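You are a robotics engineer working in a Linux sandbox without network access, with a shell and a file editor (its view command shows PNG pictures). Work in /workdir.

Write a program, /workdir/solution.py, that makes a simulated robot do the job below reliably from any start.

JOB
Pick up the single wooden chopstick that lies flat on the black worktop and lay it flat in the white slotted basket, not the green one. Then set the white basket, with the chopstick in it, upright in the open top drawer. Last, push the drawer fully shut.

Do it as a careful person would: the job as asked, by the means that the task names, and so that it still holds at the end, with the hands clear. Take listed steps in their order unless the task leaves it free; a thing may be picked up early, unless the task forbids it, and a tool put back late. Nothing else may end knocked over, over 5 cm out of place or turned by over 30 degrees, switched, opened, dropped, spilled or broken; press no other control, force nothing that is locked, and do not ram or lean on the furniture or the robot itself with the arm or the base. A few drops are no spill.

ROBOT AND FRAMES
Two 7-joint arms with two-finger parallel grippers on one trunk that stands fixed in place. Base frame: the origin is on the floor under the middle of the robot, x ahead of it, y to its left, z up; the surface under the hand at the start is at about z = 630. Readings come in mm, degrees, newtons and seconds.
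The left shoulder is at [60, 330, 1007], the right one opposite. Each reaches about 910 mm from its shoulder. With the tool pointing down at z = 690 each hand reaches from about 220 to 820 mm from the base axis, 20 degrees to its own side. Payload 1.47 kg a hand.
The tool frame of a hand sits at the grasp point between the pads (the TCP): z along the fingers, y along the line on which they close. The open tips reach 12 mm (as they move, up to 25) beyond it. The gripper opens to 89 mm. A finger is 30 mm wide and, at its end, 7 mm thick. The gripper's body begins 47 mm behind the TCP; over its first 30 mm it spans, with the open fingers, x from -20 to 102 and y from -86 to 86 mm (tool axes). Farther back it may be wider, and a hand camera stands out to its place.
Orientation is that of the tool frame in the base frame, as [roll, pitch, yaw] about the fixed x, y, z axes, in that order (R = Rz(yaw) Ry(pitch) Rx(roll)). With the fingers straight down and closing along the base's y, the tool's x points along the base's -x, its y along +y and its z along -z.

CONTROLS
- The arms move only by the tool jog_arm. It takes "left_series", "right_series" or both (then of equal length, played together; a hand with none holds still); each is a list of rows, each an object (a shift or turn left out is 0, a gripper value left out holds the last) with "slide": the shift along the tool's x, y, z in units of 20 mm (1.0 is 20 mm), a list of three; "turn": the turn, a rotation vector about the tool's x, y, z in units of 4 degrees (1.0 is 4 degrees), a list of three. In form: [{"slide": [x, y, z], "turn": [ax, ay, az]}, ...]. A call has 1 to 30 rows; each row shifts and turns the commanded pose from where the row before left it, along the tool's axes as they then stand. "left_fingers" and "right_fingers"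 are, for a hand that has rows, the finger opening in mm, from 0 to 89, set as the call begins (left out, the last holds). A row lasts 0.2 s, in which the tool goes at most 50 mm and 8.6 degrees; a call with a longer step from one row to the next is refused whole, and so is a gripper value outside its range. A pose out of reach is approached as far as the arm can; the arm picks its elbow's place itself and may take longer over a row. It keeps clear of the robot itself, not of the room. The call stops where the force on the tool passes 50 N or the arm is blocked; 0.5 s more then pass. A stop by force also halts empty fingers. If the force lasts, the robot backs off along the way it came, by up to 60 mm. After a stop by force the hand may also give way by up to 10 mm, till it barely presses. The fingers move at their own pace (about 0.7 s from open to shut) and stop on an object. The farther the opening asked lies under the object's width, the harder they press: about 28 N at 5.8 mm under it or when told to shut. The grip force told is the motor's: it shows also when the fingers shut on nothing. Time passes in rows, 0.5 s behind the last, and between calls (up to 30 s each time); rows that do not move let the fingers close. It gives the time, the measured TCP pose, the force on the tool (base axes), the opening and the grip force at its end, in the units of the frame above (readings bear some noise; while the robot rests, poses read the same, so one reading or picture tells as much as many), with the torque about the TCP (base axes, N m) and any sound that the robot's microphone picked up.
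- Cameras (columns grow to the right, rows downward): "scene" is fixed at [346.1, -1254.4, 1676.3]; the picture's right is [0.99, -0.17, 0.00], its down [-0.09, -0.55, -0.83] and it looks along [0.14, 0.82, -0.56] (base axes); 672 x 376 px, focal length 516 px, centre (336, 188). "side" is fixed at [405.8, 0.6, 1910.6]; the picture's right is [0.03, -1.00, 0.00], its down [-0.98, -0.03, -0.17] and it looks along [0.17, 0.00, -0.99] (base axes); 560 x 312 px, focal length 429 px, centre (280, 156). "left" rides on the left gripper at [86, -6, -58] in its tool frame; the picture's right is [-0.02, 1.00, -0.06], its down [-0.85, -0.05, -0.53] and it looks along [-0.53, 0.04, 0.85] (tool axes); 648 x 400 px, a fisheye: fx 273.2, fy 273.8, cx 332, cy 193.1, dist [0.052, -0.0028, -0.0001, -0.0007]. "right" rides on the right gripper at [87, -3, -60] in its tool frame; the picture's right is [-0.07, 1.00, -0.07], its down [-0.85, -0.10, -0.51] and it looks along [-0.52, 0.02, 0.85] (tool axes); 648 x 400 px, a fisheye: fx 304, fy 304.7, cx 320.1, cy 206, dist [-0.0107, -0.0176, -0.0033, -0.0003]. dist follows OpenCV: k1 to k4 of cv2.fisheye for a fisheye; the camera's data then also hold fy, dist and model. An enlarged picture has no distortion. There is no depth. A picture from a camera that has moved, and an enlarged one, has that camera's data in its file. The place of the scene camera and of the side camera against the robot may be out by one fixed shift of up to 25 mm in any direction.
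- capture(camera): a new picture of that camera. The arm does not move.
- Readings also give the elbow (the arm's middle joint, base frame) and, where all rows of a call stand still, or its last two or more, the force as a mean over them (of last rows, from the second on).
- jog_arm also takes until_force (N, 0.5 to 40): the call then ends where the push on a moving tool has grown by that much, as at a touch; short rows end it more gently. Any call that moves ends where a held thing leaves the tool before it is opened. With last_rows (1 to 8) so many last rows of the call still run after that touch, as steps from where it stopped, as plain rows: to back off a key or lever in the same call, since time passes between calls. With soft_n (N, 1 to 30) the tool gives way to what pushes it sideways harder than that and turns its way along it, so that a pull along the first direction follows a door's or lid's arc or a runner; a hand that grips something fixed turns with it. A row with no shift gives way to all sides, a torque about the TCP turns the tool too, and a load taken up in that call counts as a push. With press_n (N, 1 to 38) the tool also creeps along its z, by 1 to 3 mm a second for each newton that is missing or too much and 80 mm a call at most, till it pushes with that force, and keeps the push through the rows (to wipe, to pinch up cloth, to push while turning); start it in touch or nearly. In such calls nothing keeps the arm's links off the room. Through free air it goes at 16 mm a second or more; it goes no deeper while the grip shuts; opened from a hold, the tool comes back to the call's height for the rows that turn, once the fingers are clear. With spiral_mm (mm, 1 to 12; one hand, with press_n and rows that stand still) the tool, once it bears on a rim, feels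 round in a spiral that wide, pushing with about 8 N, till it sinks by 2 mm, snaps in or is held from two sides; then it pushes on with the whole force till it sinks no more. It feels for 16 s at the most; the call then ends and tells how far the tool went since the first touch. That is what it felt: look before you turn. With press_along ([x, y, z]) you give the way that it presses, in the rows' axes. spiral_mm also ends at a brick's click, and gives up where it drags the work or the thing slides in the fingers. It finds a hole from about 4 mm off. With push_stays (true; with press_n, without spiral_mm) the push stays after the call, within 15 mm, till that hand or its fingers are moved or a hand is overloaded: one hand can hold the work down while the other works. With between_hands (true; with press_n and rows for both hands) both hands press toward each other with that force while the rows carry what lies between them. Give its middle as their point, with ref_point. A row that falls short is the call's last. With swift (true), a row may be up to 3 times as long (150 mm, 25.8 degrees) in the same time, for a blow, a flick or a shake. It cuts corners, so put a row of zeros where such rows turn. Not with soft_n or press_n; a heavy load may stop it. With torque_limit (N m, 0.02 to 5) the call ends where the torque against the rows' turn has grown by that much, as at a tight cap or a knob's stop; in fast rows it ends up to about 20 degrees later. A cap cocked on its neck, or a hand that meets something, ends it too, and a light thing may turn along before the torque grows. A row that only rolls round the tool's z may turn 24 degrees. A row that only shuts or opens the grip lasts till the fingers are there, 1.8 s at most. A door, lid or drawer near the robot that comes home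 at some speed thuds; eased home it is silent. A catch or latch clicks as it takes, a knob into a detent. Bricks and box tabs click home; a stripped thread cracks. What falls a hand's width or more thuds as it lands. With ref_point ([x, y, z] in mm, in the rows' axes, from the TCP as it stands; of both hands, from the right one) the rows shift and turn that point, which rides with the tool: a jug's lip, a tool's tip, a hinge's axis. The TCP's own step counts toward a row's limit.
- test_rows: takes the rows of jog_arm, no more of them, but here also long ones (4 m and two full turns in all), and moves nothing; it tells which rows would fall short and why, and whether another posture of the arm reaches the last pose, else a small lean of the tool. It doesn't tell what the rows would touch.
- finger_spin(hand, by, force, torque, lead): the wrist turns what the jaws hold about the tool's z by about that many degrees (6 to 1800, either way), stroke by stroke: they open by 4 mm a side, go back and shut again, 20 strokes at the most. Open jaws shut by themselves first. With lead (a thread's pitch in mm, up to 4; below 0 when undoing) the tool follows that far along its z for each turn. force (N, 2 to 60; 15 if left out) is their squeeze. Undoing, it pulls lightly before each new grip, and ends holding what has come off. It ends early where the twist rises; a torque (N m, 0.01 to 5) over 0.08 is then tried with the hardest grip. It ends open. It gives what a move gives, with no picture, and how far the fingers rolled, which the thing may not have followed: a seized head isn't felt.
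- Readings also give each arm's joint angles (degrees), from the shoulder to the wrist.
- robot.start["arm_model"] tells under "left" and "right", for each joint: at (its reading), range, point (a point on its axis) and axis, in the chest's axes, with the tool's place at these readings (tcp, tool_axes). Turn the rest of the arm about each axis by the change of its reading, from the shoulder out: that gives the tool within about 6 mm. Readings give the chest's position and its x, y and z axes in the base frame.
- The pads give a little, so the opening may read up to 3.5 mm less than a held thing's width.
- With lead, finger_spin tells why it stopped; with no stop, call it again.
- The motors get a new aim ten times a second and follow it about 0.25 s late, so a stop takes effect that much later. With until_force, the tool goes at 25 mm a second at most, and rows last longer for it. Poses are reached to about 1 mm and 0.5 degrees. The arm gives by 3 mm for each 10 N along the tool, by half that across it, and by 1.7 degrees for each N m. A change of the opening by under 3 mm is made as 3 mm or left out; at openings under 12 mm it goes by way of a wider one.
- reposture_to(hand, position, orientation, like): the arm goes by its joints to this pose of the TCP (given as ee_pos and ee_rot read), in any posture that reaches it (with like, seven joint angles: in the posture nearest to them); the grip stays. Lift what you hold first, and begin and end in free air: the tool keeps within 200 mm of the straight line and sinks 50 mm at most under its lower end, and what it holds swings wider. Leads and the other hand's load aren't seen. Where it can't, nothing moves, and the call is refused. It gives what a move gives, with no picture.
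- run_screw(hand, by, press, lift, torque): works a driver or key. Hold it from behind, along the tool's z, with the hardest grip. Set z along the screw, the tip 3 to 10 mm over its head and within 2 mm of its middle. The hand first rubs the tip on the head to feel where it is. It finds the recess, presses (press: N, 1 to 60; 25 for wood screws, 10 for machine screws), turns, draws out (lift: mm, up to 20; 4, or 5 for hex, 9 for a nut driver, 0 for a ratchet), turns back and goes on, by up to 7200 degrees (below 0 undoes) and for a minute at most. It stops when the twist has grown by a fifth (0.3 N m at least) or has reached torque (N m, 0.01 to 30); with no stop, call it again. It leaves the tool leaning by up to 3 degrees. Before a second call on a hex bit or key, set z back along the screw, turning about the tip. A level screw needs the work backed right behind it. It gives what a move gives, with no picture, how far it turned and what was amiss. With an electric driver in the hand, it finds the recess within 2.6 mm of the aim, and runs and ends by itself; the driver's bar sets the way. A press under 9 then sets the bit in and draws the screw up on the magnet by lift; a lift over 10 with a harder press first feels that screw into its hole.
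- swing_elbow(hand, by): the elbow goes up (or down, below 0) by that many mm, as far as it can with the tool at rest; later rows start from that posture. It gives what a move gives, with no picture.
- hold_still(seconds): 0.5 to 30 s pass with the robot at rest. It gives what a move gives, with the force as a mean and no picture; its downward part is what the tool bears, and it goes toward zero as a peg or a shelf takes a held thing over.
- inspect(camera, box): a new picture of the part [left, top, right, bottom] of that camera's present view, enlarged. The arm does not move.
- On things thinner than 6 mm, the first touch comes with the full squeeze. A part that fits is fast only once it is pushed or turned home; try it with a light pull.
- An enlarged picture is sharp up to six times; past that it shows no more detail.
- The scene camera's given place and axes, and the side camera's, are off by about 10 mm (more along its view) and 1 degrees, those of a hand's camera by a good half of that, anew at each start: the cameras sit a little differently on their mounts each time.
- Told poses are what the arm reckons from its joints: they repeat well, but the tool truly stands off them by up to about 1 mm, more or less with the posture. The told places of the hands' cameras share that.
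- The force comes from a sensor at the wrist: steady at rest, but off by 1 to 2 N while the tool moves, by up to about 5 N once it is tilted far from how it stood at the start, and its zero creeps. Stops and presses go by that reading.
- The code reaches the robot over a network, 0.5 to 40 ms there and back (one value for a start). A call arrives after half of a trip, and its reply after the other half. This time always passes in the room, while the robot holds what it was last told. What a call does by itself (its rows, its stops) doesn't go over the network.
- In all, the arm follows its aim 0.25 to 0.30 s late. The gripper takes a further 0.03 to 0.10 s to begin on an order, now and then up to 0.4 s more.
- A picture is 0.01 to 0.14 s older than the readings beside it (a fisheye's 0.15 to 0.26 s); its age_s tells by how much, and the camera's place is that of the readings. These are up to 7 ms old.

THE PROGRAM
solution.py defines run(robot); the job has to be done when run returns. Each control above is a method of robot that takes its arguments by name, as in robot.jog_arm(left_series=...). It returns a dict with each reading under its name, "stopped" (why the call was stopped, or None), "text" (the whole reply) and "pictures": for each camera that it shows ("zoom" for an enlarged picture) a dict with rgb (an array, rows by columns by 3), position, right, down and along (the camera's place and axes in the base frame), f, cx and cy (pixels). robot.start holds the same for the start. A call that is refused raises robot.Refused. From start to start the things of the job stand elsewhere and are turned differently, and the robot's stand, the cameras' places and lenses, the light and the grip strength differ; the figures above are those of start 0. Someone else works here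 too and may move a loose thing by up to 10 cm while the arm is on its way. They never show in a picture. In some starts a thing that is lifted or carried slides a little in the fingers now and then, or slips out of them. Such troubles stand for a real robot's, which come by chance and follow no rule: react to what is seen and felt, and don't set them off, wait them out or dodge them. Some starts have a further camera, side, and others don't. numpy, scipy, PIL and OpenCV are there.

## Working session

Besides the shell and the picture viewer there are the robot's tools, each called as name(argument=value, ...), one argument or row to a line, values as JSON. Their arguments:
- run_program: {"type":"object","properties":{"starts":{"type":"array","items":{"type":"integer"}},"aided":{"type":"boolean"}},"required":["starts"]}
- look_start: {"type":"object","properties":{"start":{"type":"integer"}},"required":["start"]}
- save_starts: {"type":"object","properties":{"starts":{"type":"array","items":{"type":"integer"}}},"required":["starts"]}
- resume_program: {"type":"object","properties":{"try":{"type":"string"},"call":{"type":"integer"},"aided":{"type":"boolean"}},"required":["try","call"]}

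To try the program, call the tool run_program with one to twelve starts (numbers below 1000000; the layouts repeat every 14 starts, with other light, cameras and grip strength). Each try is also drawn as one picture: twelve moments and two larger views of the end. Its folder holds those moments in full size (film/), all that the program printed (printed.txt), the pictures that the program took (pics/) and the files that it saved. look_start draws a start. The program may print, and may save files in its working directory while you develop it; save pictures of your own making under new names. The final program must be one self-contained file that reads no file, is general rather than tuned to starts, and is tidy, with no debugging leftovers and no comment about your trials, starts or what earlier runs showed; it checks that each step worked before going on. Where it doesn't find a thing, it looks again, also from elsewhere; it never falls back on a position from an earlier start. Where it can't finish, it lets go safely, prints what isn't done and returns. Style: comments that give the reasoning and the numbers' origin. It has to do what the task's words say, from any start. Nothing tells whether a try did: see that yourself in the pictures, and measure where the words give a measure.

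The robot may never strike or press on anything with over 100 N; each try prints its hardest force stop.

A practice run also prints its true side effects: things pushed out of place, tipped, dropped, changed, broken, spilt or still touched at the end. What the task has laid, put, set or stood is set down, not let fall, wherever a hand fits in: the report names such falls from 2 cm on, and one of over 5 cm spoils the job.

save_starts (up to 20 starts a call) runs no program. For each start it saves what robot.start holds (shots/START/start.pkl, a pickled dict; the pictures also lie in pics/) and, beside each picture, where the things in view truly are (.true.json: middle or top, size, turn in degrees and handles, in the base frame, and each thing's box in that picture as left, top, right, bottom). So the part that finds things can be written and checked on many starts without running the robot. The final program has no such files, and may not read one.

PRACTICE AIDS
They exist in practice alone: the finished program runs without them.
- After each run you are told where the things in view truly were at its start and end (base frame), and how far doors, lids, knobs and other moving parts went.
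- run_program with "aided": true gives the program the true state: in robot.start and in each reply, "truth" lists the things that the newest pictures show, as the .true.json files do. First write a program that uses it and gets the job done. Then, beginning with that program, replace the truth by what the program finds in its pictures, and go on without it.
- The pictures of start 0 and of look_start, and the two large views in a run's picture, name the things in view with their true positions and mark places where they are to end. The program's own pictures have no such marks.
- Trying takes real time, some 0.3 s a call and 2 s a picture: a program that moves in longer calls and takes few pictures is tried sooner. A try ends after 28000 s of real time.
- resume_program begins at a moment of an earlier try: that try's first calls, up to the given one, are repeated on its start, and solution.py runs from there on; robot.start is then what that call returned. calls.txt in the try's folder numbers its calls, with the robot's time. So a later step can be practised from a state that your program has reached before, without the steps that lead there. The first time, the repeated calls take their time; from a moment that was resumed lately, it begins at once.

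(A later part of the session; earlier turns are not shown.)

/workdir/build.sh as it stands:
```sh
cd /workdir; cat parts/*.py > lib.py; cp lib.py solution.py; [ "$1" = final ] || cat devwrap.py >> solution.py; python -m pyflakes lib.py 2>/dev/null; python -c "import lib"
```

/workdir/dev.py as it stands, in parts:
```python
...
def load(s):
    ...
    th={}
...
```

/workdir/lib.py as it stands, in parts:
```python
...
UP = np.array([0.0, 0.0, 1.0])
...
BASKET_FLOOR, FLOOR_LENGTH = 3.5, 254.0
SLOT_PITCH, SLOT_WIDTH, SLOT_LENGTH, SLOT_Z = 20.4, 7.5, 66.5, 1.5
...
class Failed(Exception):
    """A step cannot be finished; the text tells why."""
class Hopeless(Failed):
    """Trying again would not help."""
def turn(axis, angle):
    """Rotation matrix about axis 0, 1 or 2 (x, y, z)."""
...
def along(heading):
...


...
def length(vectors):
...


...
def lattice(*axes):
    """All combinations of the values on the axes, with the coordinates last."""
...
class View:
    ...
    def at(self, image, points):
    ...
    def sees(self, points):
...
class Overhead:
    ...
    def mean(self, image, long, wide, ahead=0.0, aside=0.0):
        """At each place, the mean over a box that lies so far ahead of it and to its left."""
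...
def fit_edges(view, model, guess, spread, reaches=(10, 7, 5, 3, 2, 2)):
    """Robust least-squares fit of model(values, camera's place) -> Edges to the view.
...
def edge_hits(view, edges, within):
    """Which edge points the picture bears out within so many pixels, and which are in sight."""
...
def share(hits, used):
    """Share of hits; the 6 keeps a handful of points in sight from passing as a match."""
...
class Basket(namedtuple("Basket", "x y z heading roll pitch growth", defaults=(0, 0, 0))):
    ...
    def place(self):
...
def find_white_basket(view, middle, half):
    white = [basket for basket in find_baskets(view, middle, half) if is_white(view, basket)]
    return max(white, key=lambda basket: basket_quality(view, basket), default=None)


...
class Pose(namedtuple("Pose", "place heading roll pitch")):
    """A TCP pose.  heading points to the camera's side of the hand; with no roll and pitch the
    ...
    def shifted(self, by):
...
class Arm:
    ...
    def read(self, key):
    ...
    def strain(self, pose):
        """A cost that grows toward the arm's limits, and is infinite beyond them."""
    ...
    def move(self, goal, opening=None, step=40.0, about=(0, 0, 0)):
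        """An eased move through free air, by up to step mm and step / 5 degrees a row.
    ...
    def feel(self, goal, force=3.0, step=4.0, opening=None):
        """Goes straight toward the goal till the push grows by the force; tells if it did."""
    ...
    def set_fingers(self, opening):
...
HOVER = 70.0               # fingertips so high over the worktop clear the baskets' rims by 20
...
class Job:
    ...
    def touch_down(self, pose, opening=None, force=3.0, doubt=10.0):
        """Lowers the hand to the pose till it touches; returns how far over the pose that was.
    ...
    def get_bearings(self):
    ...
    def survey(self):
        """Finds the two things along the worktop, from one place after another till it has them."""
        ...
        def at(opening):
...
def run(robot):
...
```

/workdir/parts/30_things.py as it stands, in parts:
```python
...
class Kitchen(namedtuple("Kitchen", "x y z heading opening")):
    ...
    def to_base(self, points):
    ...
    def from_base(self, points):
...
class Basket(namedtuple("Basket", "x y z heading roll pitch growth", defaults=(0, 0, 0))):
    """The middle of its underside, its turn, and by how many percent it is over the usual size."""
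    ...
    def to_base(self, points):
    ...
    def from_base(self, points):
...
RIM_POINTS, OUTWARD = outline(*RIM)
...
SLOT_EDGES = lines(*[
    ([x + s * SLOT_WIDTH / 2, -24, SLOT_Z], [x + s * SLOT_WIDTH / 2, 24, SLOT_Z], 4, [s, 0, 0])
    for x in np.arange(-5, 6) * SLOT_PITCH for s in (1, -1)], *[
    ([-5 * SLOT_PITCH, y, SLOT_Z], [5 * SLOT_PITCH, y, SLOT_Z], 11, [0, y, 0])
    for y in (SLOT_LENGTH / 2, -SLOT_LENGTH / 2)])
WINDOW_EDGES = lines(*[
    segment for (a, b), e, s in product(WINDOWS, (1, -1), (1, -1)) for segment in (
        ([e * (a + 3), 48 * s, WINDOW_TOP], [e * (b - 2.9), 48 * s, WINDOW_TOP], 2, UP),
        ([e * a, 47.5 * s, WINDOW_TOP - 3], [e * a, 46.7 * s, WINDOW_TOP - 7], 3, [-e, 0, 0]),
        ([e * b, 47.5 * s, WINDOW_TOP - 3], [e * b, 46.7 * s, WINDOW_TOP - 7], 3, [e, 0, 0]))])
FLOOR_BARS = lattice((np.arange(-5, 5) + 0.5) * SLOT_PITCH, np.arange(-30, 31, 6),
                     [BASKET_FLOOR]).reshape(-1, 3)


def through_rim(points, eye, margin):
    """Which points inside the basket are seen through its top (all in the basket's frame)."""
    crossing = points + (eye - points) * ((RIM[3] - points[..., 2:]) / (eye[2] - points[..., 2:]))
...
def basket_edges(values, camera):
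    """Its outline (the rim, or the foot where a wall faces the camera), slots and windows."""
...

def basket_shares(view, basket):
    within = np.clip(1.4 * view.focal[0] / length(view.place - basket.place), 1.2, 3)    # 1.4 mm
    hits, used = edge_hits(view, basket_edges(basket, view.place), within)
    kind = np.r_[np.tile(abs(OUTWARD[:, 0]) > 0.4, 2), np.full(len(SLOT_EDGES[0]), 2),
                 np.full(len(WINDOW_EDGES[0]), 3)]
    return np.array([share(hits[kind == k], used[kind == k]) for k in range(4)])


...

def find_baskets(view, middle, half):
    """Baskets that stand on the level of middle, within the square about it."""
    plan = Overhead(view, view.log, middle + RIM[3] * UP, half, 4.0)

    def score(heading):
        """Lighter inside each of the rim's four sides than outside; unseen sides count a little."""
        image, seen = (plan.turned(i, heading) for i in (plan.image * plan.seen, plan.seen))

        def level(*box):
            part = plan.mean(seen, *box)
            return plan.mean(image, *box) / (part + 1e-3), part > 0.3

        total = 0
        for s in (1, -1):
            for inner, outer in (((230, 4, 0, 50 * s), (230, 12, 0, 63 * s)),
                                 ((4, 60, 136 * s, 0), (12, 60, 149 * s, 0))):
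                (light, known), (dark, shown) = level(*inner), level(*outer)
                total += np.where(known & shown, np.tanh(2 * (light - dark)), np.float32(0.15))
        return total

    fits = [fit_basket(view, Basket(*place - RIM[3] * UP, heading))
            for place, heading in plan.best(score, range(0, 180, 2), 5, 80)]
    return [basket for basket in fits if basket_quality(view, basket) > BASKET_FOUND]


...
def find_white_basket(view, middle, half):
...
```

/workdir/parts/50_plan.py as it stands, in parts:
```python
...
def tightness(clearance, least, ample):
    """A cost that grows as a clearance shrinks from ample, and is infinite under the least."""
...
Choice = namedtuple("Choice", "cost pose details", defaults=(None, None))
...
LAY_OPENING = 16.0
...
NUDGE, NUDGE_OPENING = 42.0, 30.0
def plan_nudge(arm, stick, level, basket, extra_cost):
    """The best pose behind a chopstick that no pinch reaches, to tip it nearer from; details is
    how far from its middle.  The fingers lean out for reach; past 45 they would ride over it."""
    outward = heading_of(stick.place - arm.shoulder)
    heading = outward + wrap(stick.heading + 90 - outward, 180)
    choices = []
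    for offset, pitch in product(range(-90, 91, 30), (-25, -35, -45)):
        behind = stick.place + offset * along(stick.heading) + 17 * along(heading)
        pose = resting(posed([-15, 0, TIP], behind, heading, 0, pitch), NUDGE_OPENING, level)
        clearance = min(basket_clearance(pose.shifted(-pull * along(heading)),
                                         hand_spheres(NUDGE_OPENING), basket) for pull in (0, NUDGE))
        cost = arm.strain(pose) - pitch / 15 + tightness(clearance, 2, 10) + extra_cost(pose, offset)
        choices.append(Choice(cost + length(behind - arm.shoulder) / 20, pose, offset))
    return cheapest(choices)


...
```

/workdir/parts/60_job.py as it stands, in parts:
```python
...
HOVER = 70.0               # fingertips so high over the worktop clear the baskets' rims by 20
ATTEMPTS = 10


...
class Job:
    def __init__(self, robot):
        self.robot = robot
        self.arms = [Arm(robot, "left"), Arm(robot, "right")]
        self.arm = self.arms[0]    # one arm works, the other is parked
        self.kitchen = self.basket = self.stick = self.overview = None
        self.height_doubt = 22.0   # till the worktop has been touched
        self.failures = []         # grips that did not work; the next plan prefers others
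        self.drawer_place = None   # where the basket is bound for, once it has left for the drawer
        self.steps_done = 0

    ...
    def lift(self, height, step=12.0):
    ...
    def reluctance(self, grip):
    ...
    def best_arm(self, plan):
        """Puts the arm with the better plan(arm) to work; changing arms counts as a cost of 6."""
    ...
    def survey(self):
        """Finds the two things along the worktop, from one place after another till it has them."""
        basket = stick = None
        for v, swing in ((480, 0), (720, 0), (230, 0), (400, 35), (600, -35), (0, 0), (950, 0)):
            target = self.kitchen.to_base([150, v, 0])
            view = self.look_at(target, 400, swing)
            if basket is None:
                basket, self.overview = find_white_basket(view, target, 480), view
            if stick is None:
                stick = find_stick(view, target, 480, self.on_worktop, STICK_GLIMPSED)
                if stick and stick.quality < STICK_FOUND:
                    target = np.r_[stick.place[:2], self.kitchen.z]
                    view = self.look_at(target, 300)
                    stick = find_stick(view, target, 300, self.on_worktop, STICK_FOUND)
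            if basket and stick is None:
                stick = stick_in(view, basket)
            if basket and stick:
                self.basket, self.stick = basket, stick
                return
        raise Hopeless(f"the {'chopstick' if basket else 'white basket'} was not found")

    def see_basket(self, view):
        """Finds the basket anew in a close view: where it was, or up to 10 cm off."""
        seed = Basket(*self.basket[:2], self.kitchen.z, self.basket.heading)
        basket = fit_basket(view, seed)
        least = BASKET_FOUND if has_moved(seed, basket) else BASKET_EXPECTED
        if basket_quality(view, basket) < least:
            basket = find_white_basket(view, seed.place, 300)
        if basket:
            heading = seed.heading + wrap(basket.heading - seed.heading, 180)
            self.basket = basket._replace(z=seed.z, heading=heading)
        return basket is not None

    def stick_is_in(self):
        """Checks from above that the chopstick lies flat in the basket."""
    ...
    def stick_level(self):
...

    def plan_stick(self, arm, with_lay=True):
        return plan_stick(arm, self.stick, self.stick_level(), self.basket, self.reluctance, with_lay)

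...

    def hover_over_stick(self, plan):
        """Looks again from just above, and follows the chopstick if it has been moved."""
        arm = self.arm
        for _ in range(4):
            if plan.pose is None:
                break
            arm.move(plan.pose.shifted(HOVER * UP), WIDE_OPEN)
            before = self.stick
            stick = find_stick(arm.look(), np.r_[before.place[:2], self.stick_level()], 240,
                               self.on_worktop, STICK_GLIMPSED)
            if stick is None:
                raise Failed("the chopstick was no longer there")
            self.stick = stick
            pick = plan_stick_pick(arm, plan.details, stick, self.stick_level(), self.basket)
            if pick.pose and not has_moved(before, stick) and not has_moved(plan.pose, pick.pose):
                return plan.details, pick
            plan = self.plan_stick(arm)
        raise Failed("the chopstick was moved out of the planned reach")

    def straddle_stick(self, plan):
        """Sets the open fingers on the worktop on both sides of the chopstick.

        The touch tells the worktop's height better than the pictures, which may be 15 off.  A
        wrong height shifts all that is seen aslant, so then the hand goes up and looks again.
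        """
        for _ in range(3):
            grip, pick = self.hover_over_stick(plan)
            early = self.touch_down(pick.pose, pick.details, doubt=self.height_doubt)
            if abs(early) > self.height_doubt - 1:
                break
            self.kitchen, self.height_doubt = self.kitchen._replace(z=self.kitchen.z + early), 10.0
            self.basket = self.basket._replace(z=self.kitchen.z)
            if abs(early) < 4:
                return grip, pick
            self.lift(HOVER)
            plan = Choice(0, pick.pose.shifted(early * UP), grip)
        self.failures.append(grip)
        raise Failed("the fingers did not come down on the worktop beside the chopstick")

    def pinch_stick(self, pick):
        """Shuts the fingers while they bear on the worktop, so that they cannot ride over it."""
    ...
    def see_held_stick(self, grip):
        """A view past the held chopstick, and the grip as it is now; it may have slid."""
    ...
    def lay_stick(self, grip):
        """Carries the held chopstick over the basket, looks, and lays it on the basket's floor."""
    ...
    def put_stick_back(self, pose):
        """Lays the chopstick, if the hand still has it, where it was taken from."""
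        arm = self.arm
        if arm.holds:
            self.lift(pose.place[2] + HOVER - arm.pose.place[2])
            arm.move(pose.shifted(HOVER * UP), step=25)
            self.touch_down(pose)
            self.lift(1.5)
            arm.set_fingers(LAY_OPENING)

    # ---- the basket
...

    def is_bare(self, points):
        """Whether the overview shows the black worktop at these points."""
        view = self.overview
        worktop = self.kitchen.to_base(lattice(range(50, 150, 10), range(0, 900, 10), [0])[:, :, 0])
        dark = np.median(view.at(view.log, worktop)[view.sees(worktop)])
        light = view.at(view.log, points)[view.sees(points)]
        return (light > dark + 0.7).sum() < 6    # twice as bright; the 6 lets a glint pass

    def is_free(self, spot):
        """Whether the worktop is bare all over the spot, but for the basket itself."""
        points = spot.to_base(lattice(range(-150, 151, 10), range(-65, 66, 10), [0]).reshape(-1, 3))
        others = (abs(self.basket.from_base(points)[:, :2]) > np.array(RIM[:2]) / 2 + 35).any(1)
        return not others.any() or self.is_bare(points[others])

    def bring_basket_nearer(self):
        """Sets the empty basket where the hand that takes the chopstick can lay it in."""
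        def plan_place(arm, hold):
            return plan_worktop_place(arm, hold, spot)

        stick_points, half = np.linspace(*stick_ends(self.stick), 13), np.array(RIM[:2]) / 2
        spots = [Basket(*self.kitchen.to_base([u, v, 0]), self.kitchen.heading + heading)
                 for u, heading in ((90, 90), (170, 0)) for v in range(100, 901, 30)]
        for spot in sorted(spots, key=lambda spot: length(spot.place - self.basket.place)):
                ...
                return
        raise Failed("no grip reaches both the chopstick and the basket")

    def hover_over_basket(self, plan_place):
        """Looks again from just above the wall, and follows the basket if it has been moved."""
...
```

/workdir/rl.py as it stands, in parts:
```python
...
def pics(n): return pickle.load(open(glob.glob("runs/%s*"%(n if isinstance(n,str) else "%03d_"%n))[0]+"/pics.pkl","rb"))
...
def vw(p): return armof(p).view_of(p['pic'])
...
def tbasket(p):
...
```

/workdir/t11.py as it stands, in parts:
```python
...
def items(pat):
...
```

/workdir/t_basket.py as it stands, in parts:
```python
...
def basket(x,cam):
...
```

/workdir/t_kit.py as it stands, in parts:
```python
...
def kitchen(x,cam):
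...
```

```bash
cd /workdir && python - <<'E'
import pickle,numpy as np
R=pickle.load(open('t13.pkl','rb'))
q=lambda a:np.sort(a[:,:4,0]/(a[:,:4,1]+6),1)[:,1:].mean(1)
al=lambda a:a[:,:4,0].sum(1)/(a[:,:4,1].sum(1)+6)
ph=lambda a:a[:,4:6,0].sum(1)
S={'all-.02':lambda a:al(a)-0.02*ph(a),'mix':lambda a:(al(a)+q(a))/2-0.02*ph(a),
'all+25':lambda a:a[:,:4,0].sum(1)/(a[:,:4,1].sum(1)+25)-0.02*ph(a)}
G=[r for r in R if q(r[3])[5]>0.5]
for n,f in S.items():
    m=[(f(a)[5]-f(a)[a[:,6,0]>10].max(),r,i) for r,i,d,a in G]; m.sort()
    print(n,'true min %.2f'%min(f(a)[5] for *_,a in G),'wrong max %.2f'%max(f(a)[a[:,6,0]>10].max() for *_,a in G),['%.2f %s/%d'%x for x in m[:8]],'p10 %.2f'%m[len(m)//10][0])
for r,i,d,a in R:
    if q(a)[5]<0.62: print(r,i,int(d),'%.2f %.2f'%(q(a)[5],S['all+25'](a)[5]),a[5,:4].astype(int).tolist(),int(a[5,6,0]))
E
cat t_basket.py | head -30; ls t*.py; head -30 t12.py
```

```text
all-.02 true min 0.69 wrong max 0.76 ['0.01 020_start12/15', '0.07 014_start13/4', '0.08 014_start5/4', '0.09 014_start8/5', '0.09 014_start5/3', '0.11 020_start12/9', '0.12 014_start13/2', '0.12 012_start9/1'] p10 0.13
mix true min 0.65 wrong max 0.74 ['0.00 014_start13/4', '0.01 014_start5/4', '0.02 020_start12/15', '0.05 014_start8/5', '0.06 012_start9/2', '0.07 012_start9/1', '0.08 014_start5/3', '0.09 014_start11/4'] p10 0.13
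all+25 true min 0.57 wrong max 0.65 ['0.02 020_start12/15', '0.08 014_start13/4', '0.08 014_start5/4', '0.10 014_start5/3', '0.10 014_start8/5', '0.11 012_start9/1', '0.11 014_start13/2', '0.11 012_start9/2'] p10 0.13
010_start0 3 341 0.20 0.26 [[0, 0], [9, 9], [0, 0], [0, 0]] 2
010_start0 4 343 0.20 0.26 [[0, 0], [9, 9], [0, 0], [0, 0]] 1
010_start0 5 316 0.00 0.00 [[0, 0], [0, 0], [0, 0], [0, 0]] 0
010_start1 1 249 0.00 0.00 [[0, 0], [0, 0], [0, 0], [0, 0]] 0
010_start2 1 451 0.38 0.38 [[7, 7], [9, 9], [0, 1], [0, 0]] 7
010_start2 2 433 0.00 0.00 [[0, 0], [0, 0], [0, 0], [0, 0]] 0
010_start3 3 338 0.37 0.38 [[1, 1], [12, 12], [4, 7], [0, 0]] 4
012_start1 1 249 0.00 0.00 [[0, 0], [0, 0], [0, 0], [0, 0]] 0
012_start6 1 495 0.00 0.00 [[0, 0], [0, 0], [0, 0], [0, 0]] 0
012_start6 2 492 0.00 0.00 [[0, 0], [0, 0], [0, 0], [0, 0]] 0
012_start6 3 468 0.00 0.00 [[0, 0], [0, 0], [0, 0], [0, 0]] 0
012_start7 1 334 0.22 0.31 [[11, 11], [0, 0], [0, 0], [0, 0]] 2
012_start9 3 344 0.35 0.35 [[7, 8], [7, 7], [0, 0], [0, 0]] 3
014_start1 1 250 0.00 0.00 [[0, 0], [0, 0], [0, 0], [0, 0]] 0
014_start1 3 271 0.00 0.00 [[0, 0], [0, 0], [0, 0], [0, 0]] 0
014_start1 4 268 0.00 0.00 [[0, 0], [0, 0], [0, 0], [0, 0]] 0
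014_start10 1 486 0.34 0.40 [[14, 14], [3, 3], [0, 0], [0, 0]] 2
014_start10 2 485 0.34 0.40 [[14, 14], [3, 3], [0, 0], [0, 0]] 2
014_start12 7 392 0.00 0.00 [[0, 0], [0, 0], [0, 0], [0, 0]] 0
014_start12 8 389 0.00 0.00 [[0, 0], [0, 0], [0, 0], [0, 0]] 0
014_start12 10 312 0.13 0.12 [[4, 4], [0, 3], [0, 0], [0, 0]] 3
014_start12 11 383 0.00 0.00 [[0, 0], [0, 0], [0, 0], [0, 0]] 0
014_start12 12 309 0.18 0.16 [[4, 4], [1, 2], [0, 0], [0, 0]] 3
014_start12 13 307 0.29 0.30 [[5, 7], [7, 8], [0, 0], [0, 0]] 2
014_start13 4 120 0.59 0.65 [[6, 22], [0, 0], [53, 54], [68, 95]] 1
014_start5 4 109 0.55 0.68 [[1, 12], [0, 0], [58, 60], [45, 56]] 1
014_start6 1 496 0.00 0.00 [[0, 0], [0, 0], [0, 0], [0, 0]] 0
014_start6 2 492 0.00 0.00 [[0, 0], [0, 0], [0, 0], [0, 0]] 0
014_start7 1 335 0.22 0.31 [[11, 11], [0, 0], [0, 0], [0, 0]] 2
014_start7 2 333 0.22 0.31 [[11, 11], [0, 0], [0, 0], [0, 0]] 2
020_start12 2 290 0.00 0.00 [[0, 0], [0, 0], [0, 0], [0, 0]] 0
020_start12 3 293 0.00 0.00 [[0, 0], [0, 0], [0, 0], [0, 0]] 0
020_start12 4 289 0.00 0.00 [[0, 0], [0, 0], [0, 0], [0, 0]] 0
import sys; sys.path.insert(0,'src')
from fit0 import *; import pickle
np.set_printoptions(precision=2,suppress=True,linewidth=200)
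def basket(x,cam):
    px,py,pz,yaw,L,W,r,H,L0,W0,r0,pitch,sw,sl,fz=x[:15]
    R=rz(yaw); o=np.array([px,py,pz]); c=(cam-o)@R
    top,N=ring(L,W,r,H); bot,_=ring(L0,W0,r0,2)
    T=np.cross([0,0,1.],N); face=(np.cross(T,top-bot)*(c-top)).sum(1)/np.linalg.norm(c-top,axis=1)/H
    P=[top,bot];Ts=[T,T];Bs=[-N,-N];vis=[face<-0.02,face>0.1]
    F=[];FT=[];FB=[]
    for i in range(-5,6):
        for s in(1,-1):
            for y in ((-24,-16,16,24) if i==0 else(-24,-12,0,12,24)): F.append([i*pitch+s*sw/2,y,fz]);FT.append([0,1,0]);FB.append([s,0,0])
            F.append([i*pitch,s*sl/2,fz]);FT.append([1,0,0]);FB.append([0,s,0])
    F=np.array(F); q=F+(c-F)*((H-fz)/(c[2]-fz))
    P.append(F);Ts.append(FT);Bs.append(FB);vis.append((abs(q[:,0])<L/2-6)&(abs(q[:,1])<W/2-6))
    return np.vstack(P)@R.T+o,np.vstack(Ts)@R.T,np.vstack(Bs)@R.T,np.hstack(vis)
if __name__=='__main__':
    S=pickle.load(open('runs/003_start4/probe.pkl','rb'))
    obs=[]
    for k in ('bz1','bz2','bz3','bz4','bz5','b3','b4','b1'):
        v=View(S[k]['pic'],Rot.from_euler('xyz',S[k]['r']['left_ee_rot'],degrees=True).as_matrix())
        def fn(x,v=v):
            v.mount(x[15:]); return basket(x,v.pos)
        obs.append((v,fn))
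    x=[693,381,840,-73, 277,104,24,48,262,90,18,20.5,7,66,3, -3,6,-9,0,0,0]
    for sx,sy in ((1,1),(1,-1),(-1,1),(-1,-1)):
        x[15:17]=4*sx,6*sy
        y,dbg,sd=fit(obs,x,[10,10,0,5]+[0]*11+[6,6,6,.6,.6,.6],(8,6,6,4,4,3,2))
        sc=np.mean(np.hstack([abs(d[2])<0.8 for d in dbg])); print(sc,y[:4],y[15:])
t1.py
t10.py
t11.py
t12.py
t13.py
t13b.py
t2.py
t3.py
t4.py
t5.py
t6.py
t7.py
t8.py
t9.py
t_basket.py
t_cal.py
t_f.py
t_kit.py
tv.py
from rl import *
np.set_printoptions(precision=2)
ims=[]
for n in ('009','010_start0','010_start2','010_start3','012_start9'):
    p=pics(n)[-1]; v=vw(p); B=tbasket(p); f=fit_basket(v,B); s=stick_in(v,f)
    print(n,B.from_base(f.place),basket_shares(v,f),'%.2f'%basket_quality(v,f),s and (round(s.quality,2),f.from_base(stick_ends(s))[:,:2].ravel(),lies_flat(s,f)), find_white_basket(v,B.place+[20,30,0],300) is not None)
    c=v.project(B.place[None])[0].astype(int); im=cv2.copyMakeBorder(p['pic']['rgb'][...,::-1],130,130,130,130,0)[c[1]:c[1]+260,c[0]:c[0]+260]; ims.append(im)
cv2.imwrite('viz/a.png',np.hstack(ims))
# residuals of rim in close views
res={}
for n in ('009','010_start0','010_start2','010_start3','012_start9','012_start6'):
  for p in pics(n):
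    B=tbasket(p); v=vw(p)
    if not B or B.z<700 or length(v.place-B.place)>300: continue
    f=Basket(*fit_edges(v,basket_edges,B,(5,5,3,2,3,3,0),(10,7,5,4,3,3)))
    E=basket_edges(f,v.place); e,c,u,px,nr=edge_offsets(v,E,6)
    scale=((v.project(E.points+E.bright)-px)*nr).sum(1); up=((v.project(E.points+UP)-px)*nr).sum(1)
    for i in range(len(RIM_POINTS)):
        if u[i] and c[i]>.7: res.setdefault(tuple(abs(RIM_POINTS[i,:2]).round()),[]).append((e[i],-scale[i],up[i]))
for k in sorted(res):
    a=np.array(res[k]); w=np.ones(len(a))
    for _ in range(5): x=np.linalg.lstsq(a[:,1:]*w[:,None],a[:,0]*w,rcond=None)[0]; w=1/np.sqrt(1+(a[:,0]-a[:,1:]@x)**2)
    print(np.array(k),len(a),'out,up',x)
```

```bash
cd /workdir && python - <<'E'
s=open('parts/30_things.py').read()
a=s.index('def basket_shares'); b=s.index('def find_baskets')
s=s[:a]+'''def basket_hits(view, basket):
    """Which of its edge points are borne out to within 1.4 mm, and which are in sight."""
    within = np.clip(1.4 * view.focal[0] / length(view.place - basket.place), 1.2, 3)
    return edge_hits(view, basket_edges(basket, view.place), within)


def basket_quality(view, basket):
    """Mean share of edges borne out, over the best three of long walls, ends, slots and windows.

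    From close by the ends are out of sight, from afar the windows.  A basket comes to about 0.8,
    other light things to under 0.5.
    """
    hits, used = basket_hits(view, basket)
    kind = np.r_[np.tile(abs(OUTWARD[:, 0]) > 0.4, 2), np.full(len(SLOT_EDGES[0]), 2),
                 np.full(len(WINDOW_EDGES[0]), 3)]
    return np.sort([share(hits[kind == k], used[kind == k]) for k in range(4)])[1:].mean()


def stray_slots(view, basket):
    """At how many points the picture shows a slot where the floor has none."""
    points = SOLID_FLOOR[through_rim(SOLID_FLOOR, basket.from_base(view.place), 6)]
    if not len(points):
        return 0
    before, on, after = (view.at(view.log, basket.to_base(points + [x, 0, 0])) for x in (-8, 0, 8))
    return ((np.minimum(before, after) - on > 0.5) & view.sees(basket.to_base(points))).sum()


def fit_basket(view, seed):
    """The best fit of an upright basket near the seed or up to five slots along from it.

    Slots and windows also fit whole pitches further on; then slots lie where none should be.
    """
    def from_seeds(basket, shifts, reaches):
        fits = [Basket(*fit_edges(view, basket_edges, [*basket.to_base([x, 0, 0]), *basket[3:]],
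                                  (15, 15, 2, 5, 0, 0, 2), reaches)) for x in shifts]
        return max(fits, key=lambda fit: share(*basket_hits(view, fit)) - stray_slots(view, fit) / 50)

    rough = from_seeds(seed, (0, -7, 7), (14, 10, 7, 5, 3, 2))
    return from_seeds(rough._replace(z=seed.z, growth=seed.growth),
                      np.arange(-5, 6) * SLOT_PITCH, (5, 4, 3, 2, 2))


'''+s[b:]
s=s.replace('''                     [BASKET_FLOOR]).reshape(-1, 3)
''','''                     [BASKET_FLOOR]).reshape(-1, 3)
# The bridge across the middle slot, and the floor one pitch beyond the last slots.
SOLID_FLOOR = lattice(np.array([-6, 0, 6]) * SLOT_PITCH, np.linspace(-10, 10, 8),
                      [SLOT_Z]).reshape(-1, 3)
''',1)
s=s.replace('''    points = SOLID_FLOOR[through_rim(SOLID_FLOOR, basket.from_base(view.place), 6)]
    if not len(points):
        return 0
    before, on, after = (view.at(view.log, basket.to_base(points + [x, 0, 0])) for x in (-8, 0, 8))
    return ((np.minimum(before, after) - on > 0.5) & view.sees(basket.to_base(points))).sum()
''','''    points = np.array([basket.to_base(SOLID_FLOOR + [x, 0, 0]) for x in (-8, 0, 8)])
    before, on, after = view.at(view.log, points)
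    in_sight = view.sees(points[1]) & through_rim(SOLID_FLOOR, basket.from_base(view.place), 6)
    return (in_sight & (np.minimum(before, after) - on > 0.5)).sum()
''')
open('parts/30_things.py','w').write(s)
E
sh build.sh; cat > t14.py <<'E'
from rl import *
from multiprocessing import Pool
cv2.setNumThreads(1)
def job(run):
    out=[]; rng=np.random.default_rng(1)
    try: P=pickle.load(open(run+'/pics.pkl','rb'))
    except Exception: return out
    for i,p in enumerate(P):
        if 'cal' not in p or not p.get('truth'): continue
        t=tbasket(p)
        if not t or t.z>865 or 640<t.z<800: continue
        v=vw(p); d=length(v.place-t.place); f=fit_basket(v,t); q=basket_quality(v,f)
        if q<0.5 or d<130: continue
        e=[length((f.place-t.place)[:2])]
        for k in range(3):
            s=t._replace(x=t.x+rng.normal()*4,y=t.y+rng.normal()*4); s=Basket(*s.to_base([rng.uniform(-80,80),0,rng.normal()*3]),t.heading+rng.normal()*2)
            e.append(length((fit_basket(v,s).place-t.place)[:2]))
        w=find_white_basket(v,t.place+[40,-50,0],300)
        e.append(length((w.place-t.place)[:2]) if w else -1)
        out.append((run[5:],i,int(d),round(q,2),np.round(e)))
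    return out
if __name__=='__main__':
    R=sum(Pool(2).map(job,sorted(sum((glob.glob('runs/%s*'%a) for a in sys.argv[1:]),[]))),[])
    print(len(R))
    for r in R:
        if r[4].max()>9 or r[4].min()<0: print(r)
E
time python t14.py 01 02
```

```text
133
('010_start2', 5, 601, np.float64(0.63), array([ 4.,  5.,  4.,  6., -1.]))
('012_start9', 2, 367, np.float64(0.64), array([ 3.,  3.,  3.,  2., -1.]))
('012_start9', 6, 540, np.float64(0.82), array([10., 10., 11., 10., -1.]))
('014_start1', 8, 528, np.float64(0.8), array([ 7., 11., 13.,  4., -1.]))
('014_start5', 3, 171, np.float64(0.77), array([ 1.,  0.,  1.,  2., 40.]))
('014_start8', 5, 138, np.float64(0.66), array([ 1.,  1.,  2.,  1., -1.]))
('020_start12', 5, 181, np.float64(0.81), array([ 3., 83.,  2.,  4., 38.]))
('020_start12', 7, 180, np.float64(0.8), array([ 3.,  4.,  4.,  2., 38.]))
('020_start12', 9, 179, np.float64(0.81), array([ 3.,  3.,  4.,  2., 38.]))
('020_start12', 13, 343, np.float64(0.77), array([ 6.,  9., 14.,  5., -1.]))
real	1m38.248s
user	2m58.791s
sys	0m0.604s
```

```bash
cd /workdir && python - <<'E'
s=open('parts/30_things.py').read()
a=s.index('def stray_slots'); b=s.index('    rough = from_seeds')
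s=s[:a]+'''def basket_match(view, basket):
    """Ranks fits of one basket: the share of edges borne out, less 2 % for each point of solid
    floor that shows a slot, since slots and windows also fit whole pitches further on."""
    points = np.array([basket.to_base(SOLID_FLOOR + [x, 0, 0]) for x in (-8, 0, 8)])
    before, on, after = view.at(view.log, points)
    in_sight = view.sees(points[1]) & through_rim(SOLID_FLOOR, basket.from_base(view.place), 6)
    slotted = in_sight & (np.minimum(before, after) - on > 0.5)
    return share(*basket_hits(view, basket)) - 0.02 * slotted.sum()


def fit_basket(view, seed):
    """The best fit of an upright basket near the seed or up to five slots along from it."""
    def from_seeds(basket, shifts, reaches):
        fits = [Basket(*fit_edges(view, basket_edges, [*basket.to_base([x, 0, 0]), *basket[3:]],
                                  (15, 15, 2, 5, 0, 0, 2), reaches)) for x in shifts]
        return max(fits, key=lambda fit: basket_match(view, fit))

'''+s[b:]
s=s.replace("return max(white, key=lambda basket: basket_quality(view, basket), default=None)","return max(white, key=lambda basket: basket_match(view, basket), default=None)")
open('parts/30_things.py','w').write(s)
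E
sh build.sh; cat > exp5.py <<'E'

def run(robot):
    L=open('log.txt','w'); np.set_printoptions(precision=1,suppress=True)
    job=Job(robot); job.get_bearings(); job.survey(); arm=job.arm
    def tru(tag):
        r=robot.capture(camera='side'); print(tag,[(t.get('centre'),t.get('yaw')) for t in r['truth'] if t['name']=='chopstick'],np.array(arm.read('force')),arm.pose.place,file=L,flush=True)
    pose=Pose(np.array([856.1,247.9,876.]),-8.1,0,-35)
    arm.move(pose.shifted(HOVER*UP),30); tru('hover')
    job.touch_down(pose,doubt=22); tru('down')
    for i in range(7):
        arm.feel(arm.pose.shifted(-6*along(-8.1)),force=10,step=3); tru(i)
E
cat lib.py exp5.py > solution.py
```

```text
(no output)
```

run_program(
  starts=[12,26],
  aided=true,
)

```text
start 12: the program ran to its end; ended at 40 s after 25 calls; force stops 0; side effects: none; picture: runs/021_start12/film.png
truly, at the start (base frame, mm): chopstick middle [850.0, 308.0, 855.0], turned 81.0 degrees; white basket top [768.0, 29.0, 855.0], turned 66.0 degrees; slotted basket middle [765.0, 31.0, 875.0], turned 66.0 degrees; top drawer inside top [603.0, -305.0, 631.0], turned -90.0 degrees; top drawer middle [593.0, -305.0, 665.0], slid to 261.6 (shut 0.0, open 420.0)
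truly, at the end (base frame, mm): chopstick middle [838.0, 313.0, 855.0], turned 55.0 degrees; white basket top [768.0, 29.0, 855.0], turned 66.0 degrees; slotted basket middle [765.0, 31.0, 875.0], turned 66.0 degrees; top drawer inside top [603.0, -305.0, 631.0], turned -90.0 degrees; top drawer middle [593.0, -305.0, 665.0], slid to 261.6 (shut 0.0, open 420.0); kitchen scale tare button middle [933.0, 347.0, 870.0], slid to -0.0 (shut 0.0, open 2.0); slotted basket middle [987.0, 139.0, 875.0], turned -87.0 degrees; kitchen scale middle [1015.0, 409.0, 860.0], turned -86.0 degrees; sponge middle [1003.0, 602.0, 868.0]; cereal bowl middle [1210.0, 270.0, 885.0], turned -73.0 degrees; tumbler middle [1229.0, 100.0, 897.0], turned -31.0 degrees
truly, parts that move: top drawer slides from 0 (shut) to 420 (open) mm: 261.6 at the start, 261.6 to 261.6 on the way, 261.6 at the end; kitchen scale tare button slides from 0 (shut) to 2 (open) mm: -0 at the start, -0 to -0 on the way, -0 at the end

start 26: the program ran to its end; ended at 40 s after 25 calls; force stops 0; side effects: none; picture: runs/021_start26/film.png
truly, at the start (base frame, mm): chopstick middle [850.0, 308.0, 855.0], turned 81.0 degrees; white basket top [768.0, 29.0, 855.0], turned 66.0 degrees; slotted basket middle [765.0, 31.0, 875.0], turned 66.0 degrees; top drawer inside top [603.0, -305.0, 631.0], turned -90.0 degrees; top drawer middle [593.0, -305.0, 665.0], slid to 261.6 (shut 0.0, open 420.0)
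truly, at the end (base frame, mm): chopstick middle [837.0, 312.0, 855.0], turned 56.0 degrees; white basket top [768.0, 29.0, 855.0], turned 66.0 degrees; slotted basket middle [765.0, 31.0, 875.0], turned 66.0 degrees; top drawer inside top [603.0, -305.0, 631.0], turned -90.0 degrees; top drawer middle [593.0, -305.0, 665.0], slid to 261.6 (shut 0.0, open 420.0); kitchen scale tare button middle [933.0, 347.0, 870.0], slid to -0.0 (shut 0.0, open 2.0); slotted basket middle [987.0, 139.0, 875.0], turned -87.0 degrees; kitchen scale middle [1015.0, 409.0, 860.0], turned -86.0 degrees; cereal bowl middle [1210.0, 270.0, 885.0], turned -73.0 degrees; sponge middle [1003.0, 602.0, 868.0]; tumbler middle [1229.0, 100.0, 897.0], turned -31.0 degrees
truly, parts that move: top drawer slides from 0 (shut) to 420 (open) mm: 261.6 at the start, 261.6 to 261.6 on the way, 261.6 at the end; kitchen scale tare button slides from 0 (shut) to 2 (open) mm: -0 at the start, -0 to -0 on the way, -0 at the end
```

```bash
cd /workdir && cat runs/021*/log.txt
```

```text
hover [([850.0, 308.0, 855.0], 81.0), ([984.0, -190.0, 934.0], -90.0), ([996.0, -188.0, 937.0], -89.0)] [-0.1 -0.4 -0.5] [856.7 248.4 947.1]
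down [([850.0, 308.0, 855.0], 81.0), ([984.0, -190.0, 934.0], -90.0), ([996.0, -188.0, 937.0], -89.0)] [ 0.1  0.1 -0.1] [855.3 248.7 881.5]
0 [([850.0, 308.0, 855.0], 81.0), ([984.0, -190.0, 934.0], -90.0)] [-0.1  0.1 -0.4] [848.6 248.9 881.3]
1 [([849.0, 308.0, 855.0], 79.0)] [ 0.1 -0.5 -0.4] [843.2 249.9 881.4]
2 [([846.0, 309.0, 855.0], 73.0)] [ 0.1 -0.1 -0.6] [836.9 251.3 881.5]
3 [([845.0, 309.0, 855.0], 65.0)] [-0.3 -0.1 -0.7] [831.3 251.9 881.5]
4 [([843.0, 310.0, 855.0], 61.0)] [-0.1 -0.2 -0.5] [825.1 252.2 882. ]
5 [([840.0, 312.0, 855.0], 57.0)] [-0.1  0.1 -0.7] [819.6 253.4 882.3]
6 [([838.0, 313.0, 855.0], 55.0)] [-0.3 -0.1 -0.5] [813.6 254.1 882.5]
hover [([850.0, 308.0, 855.0], 81.0), ([984.0, -190.0, 934.0], -90.0), ([996.0, -188.0, 937.0], -89.0)] [ 1.1  0.3 -0.9] [856.4 248.3 945.8]
down [([850.0, 308.0, 855.0], 81.0), ([984.0, -190.0, 934.0], -90.0), ([996.0, -188.0, 937.0], -89.0)] [1.2 0.3 0. ] [856.  247.7 879.8]
0 [([850.0, 308.0, 855.0], 81.0), ([984.0, -190.0, 934.0], -90.0)] [ 1.3  0.2 -0.6] [849.9 249.2 880. ]
1 [([849.0, 308.0, 855.0], 80.0)] [ 1.1  0.1 -1.2] [844.  248.9 879.9]
2 [([847.0, 309.0, 855.0], 74.0)] [ 1.4 -0.2 -0.7] [838.4 250.3 879.8]
3 [([846.0, 309.0, 855.0], 68.0)] [ 1.4 -0.2 -0.4] [832.5 251.  879.8]
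4 [([841.0, 311.0, 855.0], 64.0)] [ 1.2  0.2 -1.1] [826.3 252.7 880. ]
5 [([838.0, 312.0, 855.0], 63.0)] [ 1.1  0.1 -0.9] [820.4 253.5 879.8]
6 [([837.0, 312.0, 855.0], 56.0)] [ 1.3 -0.2 -0.7] [814.3 254.1 880.3]
```

```bash
cd /workdir && python - <<'E'
j=open('parts/60_job.py').read()
def rep(a,b,n=1):
    global j
    assert j.count(a)>=1,a
    j=j.replace(a,b) if n==0 else j.replace(a,b,n)
rep('''ATTEMPTS = 10
''','''HEIGHT_DOUBT = 25.0        # the pictures may tell the worktop's height 15 wrong
ATTEMPTS = 10
''')
rep('''        self.kitchen = self.basket = self.stick = self.overview = None
        self.height_doubt = 22.0   # till the worktop has been touched
''','''        self.kitchen = self.basket = self.stick = None
        self.overviews = []        # the views of the last survey
''')
rep('''        basket = stick = None
        for v, swing''','''        basket, stick, self.overviews = None, None, []
        for v, swing''')
rep('''            if basket is None:
                basket, self.overview = find_white_basket(view, target, 480), view
''','''            self.overviews.append(view)
            basket = basket or find_white_basket(view, target, 480)
''')
a=j.index('    def is_bare'); b=j.index('    def is_free')
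j=j[:a]+j[b:]
rep('''    def see_basket(self, view):''','''    def is_bare(self, points):
        """Whether the survey showed nothing but the black worktop at these points of it."""
        worktop = self.kitchen.to_base(lattice(range(50, 150, 10), range(0, 900, 10), [0])[:, :, 0])
        for view in self.overviews:
            light = view.at(view.log, points)[view.sees(points)]
            dark = view.at(view.log, worktop)[view.sees(worktop)]
            # Other things are at least twice as bright; a few such points may be a glint.
            if len(dark) and (light > np.median(dark) + np.log(2)).sum() > 5:
                return False
        return True

    def see_basket(self, view):''')
a=j.index('    def plan_stick(self'); b=j.index('    def hover_over_stick')
j=j[:a]+'''    def crowding(self, place, heading, aside):
        """A cost for fingers that come down beside a place where another thing stands."""
        patch = lattice(range(-28, 29, 4), aside, [0]).reshape(-1, 3) @ turn(2, heading).T
        return 0 if self.is_bare(patch + [*place[:2], self.kitchen.z]) else 3

    def plan_stick(self, arm, with_lay=True):
        def extra_cost(grip):
            pinch = stick.place + grip.way * grip.offset * along(stick.heading)
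            return (self.crowding(pinch, stick.heading, np.r_[-28:-11:4, 12:29:4])
                    + self.reluctance(grip))

        stick = self.stick
        return plan_stick(arm, stick, self.stick_level(), self.basket, extra_cost, with_lay)

    def stick_into_basket(self):
        grip, pick = self.straddle_stick(self.bring_into_reach())
        try:
            self.pinch_stick(pick)
            self.lift(HOVER)
            self.lay_stick(self.see_held_stick(grip)[1])
        except Failed:
            self.failures.append(grip)
            self.put_stick_back(pick.pose)
            raise
        if not self.stick_is_in():
            raise Failed("the chopstick does not lie flat in the basket")

    def bring_into_reach(self):
        """A plan for the chopstick; where there is none, it or the basket is brought nearer."""
        for _ in range(6):
            plan = self.best_arm(self.plan_stick)
            if plan.pose:
                return plan
            if any(self.plan_stick(arm, with_lay=False).pose for arm in self.arms):
                self.bring_basket_nearer()
            else:
                self.nudge_stick()
            self.survey()
        raise Hopeless("no grip reaches both the chopstick and the basket")

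    def nudge_stick(self):
        """Turns an end of the chopstick toward the arm with the fingertips."""
        def extra_cost(behind, heading, offset):
            return 2 * (self.crowding(behind, heading - 90, range(-4, 25, 4)) + self.reluctance(offset))

        _, pose, offset = self.best_arm(
            lambda arm: plan_nudge(arm, self.stick, self.kitchen.z, self.basket, extra_cost))
        if pose is None:
            raise Hopeless("the chopstick is out of reach")
        arm = self.arm
        arm.move(pose.shifted(HOVER * UP), NUDGE_OPENING)
        if abs(self.touch_down(pose, doubt=HEIGHT_DOUBT)) > HEIGHT_DOUBT - 10:
            self.failures.append(offset)
            raise Failed("the fingers did not come down on the worktop behind the chopstick")
        arm.feel(arm.pose.shifted(-NUDGE * along(pose.heading)), force=10.0, step=1.5)
        arm.move(arm.pose.shifted(10 * (UP + along(pose.heading))), step=8)

'''+j[b:]
rep('''        The touch tells the worktop's height better than the pictures, which may be 15 off.  A
        wrong height shifts all that is seen aslant, so then the hand goes up and looks again.
        """
        for _ in range(3):
            grip, pick = self.hover_over_stick(plan)
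            early = self.touch_down(pick.pose, pick.details, doubt=self.height_doubt)
            if abs(early) > self.height_doubt - 1:
                break
            self.kitchen, self.height_doubt = self.kitchen._replace(z=self.kitchen.z + early), 10.0
''','''        The touch tells the worktop's height better than the pictures.  A wrong height shifts all
        that is seen aslant, so then the hand goes up and looks again.
        """
        for doubt in (HEIGHT_DOUBT, 10, 10):
            grip, pick = self.hover_over_stick(plan)
            early = self.touch_down(pick.pose, pick.details, doubt=doubt)
            if abs(early) > doubt - 1:
                break
            self.kitchen = self.kitchen._replace(z=self.kitchen.z + early)
''')
rep('''            self.touch_down(pose)
            self.lift(1.5)
            arm.set_fingers(LAY_OPENING)
''','''            self.touch_down(pose)
            self.lift(1.5)
        arm.set_fingers(LAY_OPENING)
''')
rep('''        raise Failed("no grip reaches both the chopstick and the basket")

    def hover_over_basket''','''        raise Failed("there is no room to set the basket nearer")

    def hover_over_basket''')
open('parts/60_job.py','w').write(j)
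p=open('parts/50_plan.py').read()
p=p.replace('''        cost = arm.strain(pose) - pitch / 15 + tightness(clearance, 2, 10) + extra_cost(pose, offset)
        choices.append(Choice(cost + length(behind - arm.shoulder) / 20, pose, offset))
''','''        cost = arm.strain(pose) - pitch / 15 + length(behind - arm.shoulder) / 20 - abs(offset) / 60
        cost += tightness(clearance, 2, 10) + extra_cost(behind, heading, offset)
        choices.append(Choice(cost, pose, offset))
''')
open('parts/50_plan.py','w').write(p)
E
sh build.sh; grep -n height_doubt parts/*.py
```

```text
(no output)
```

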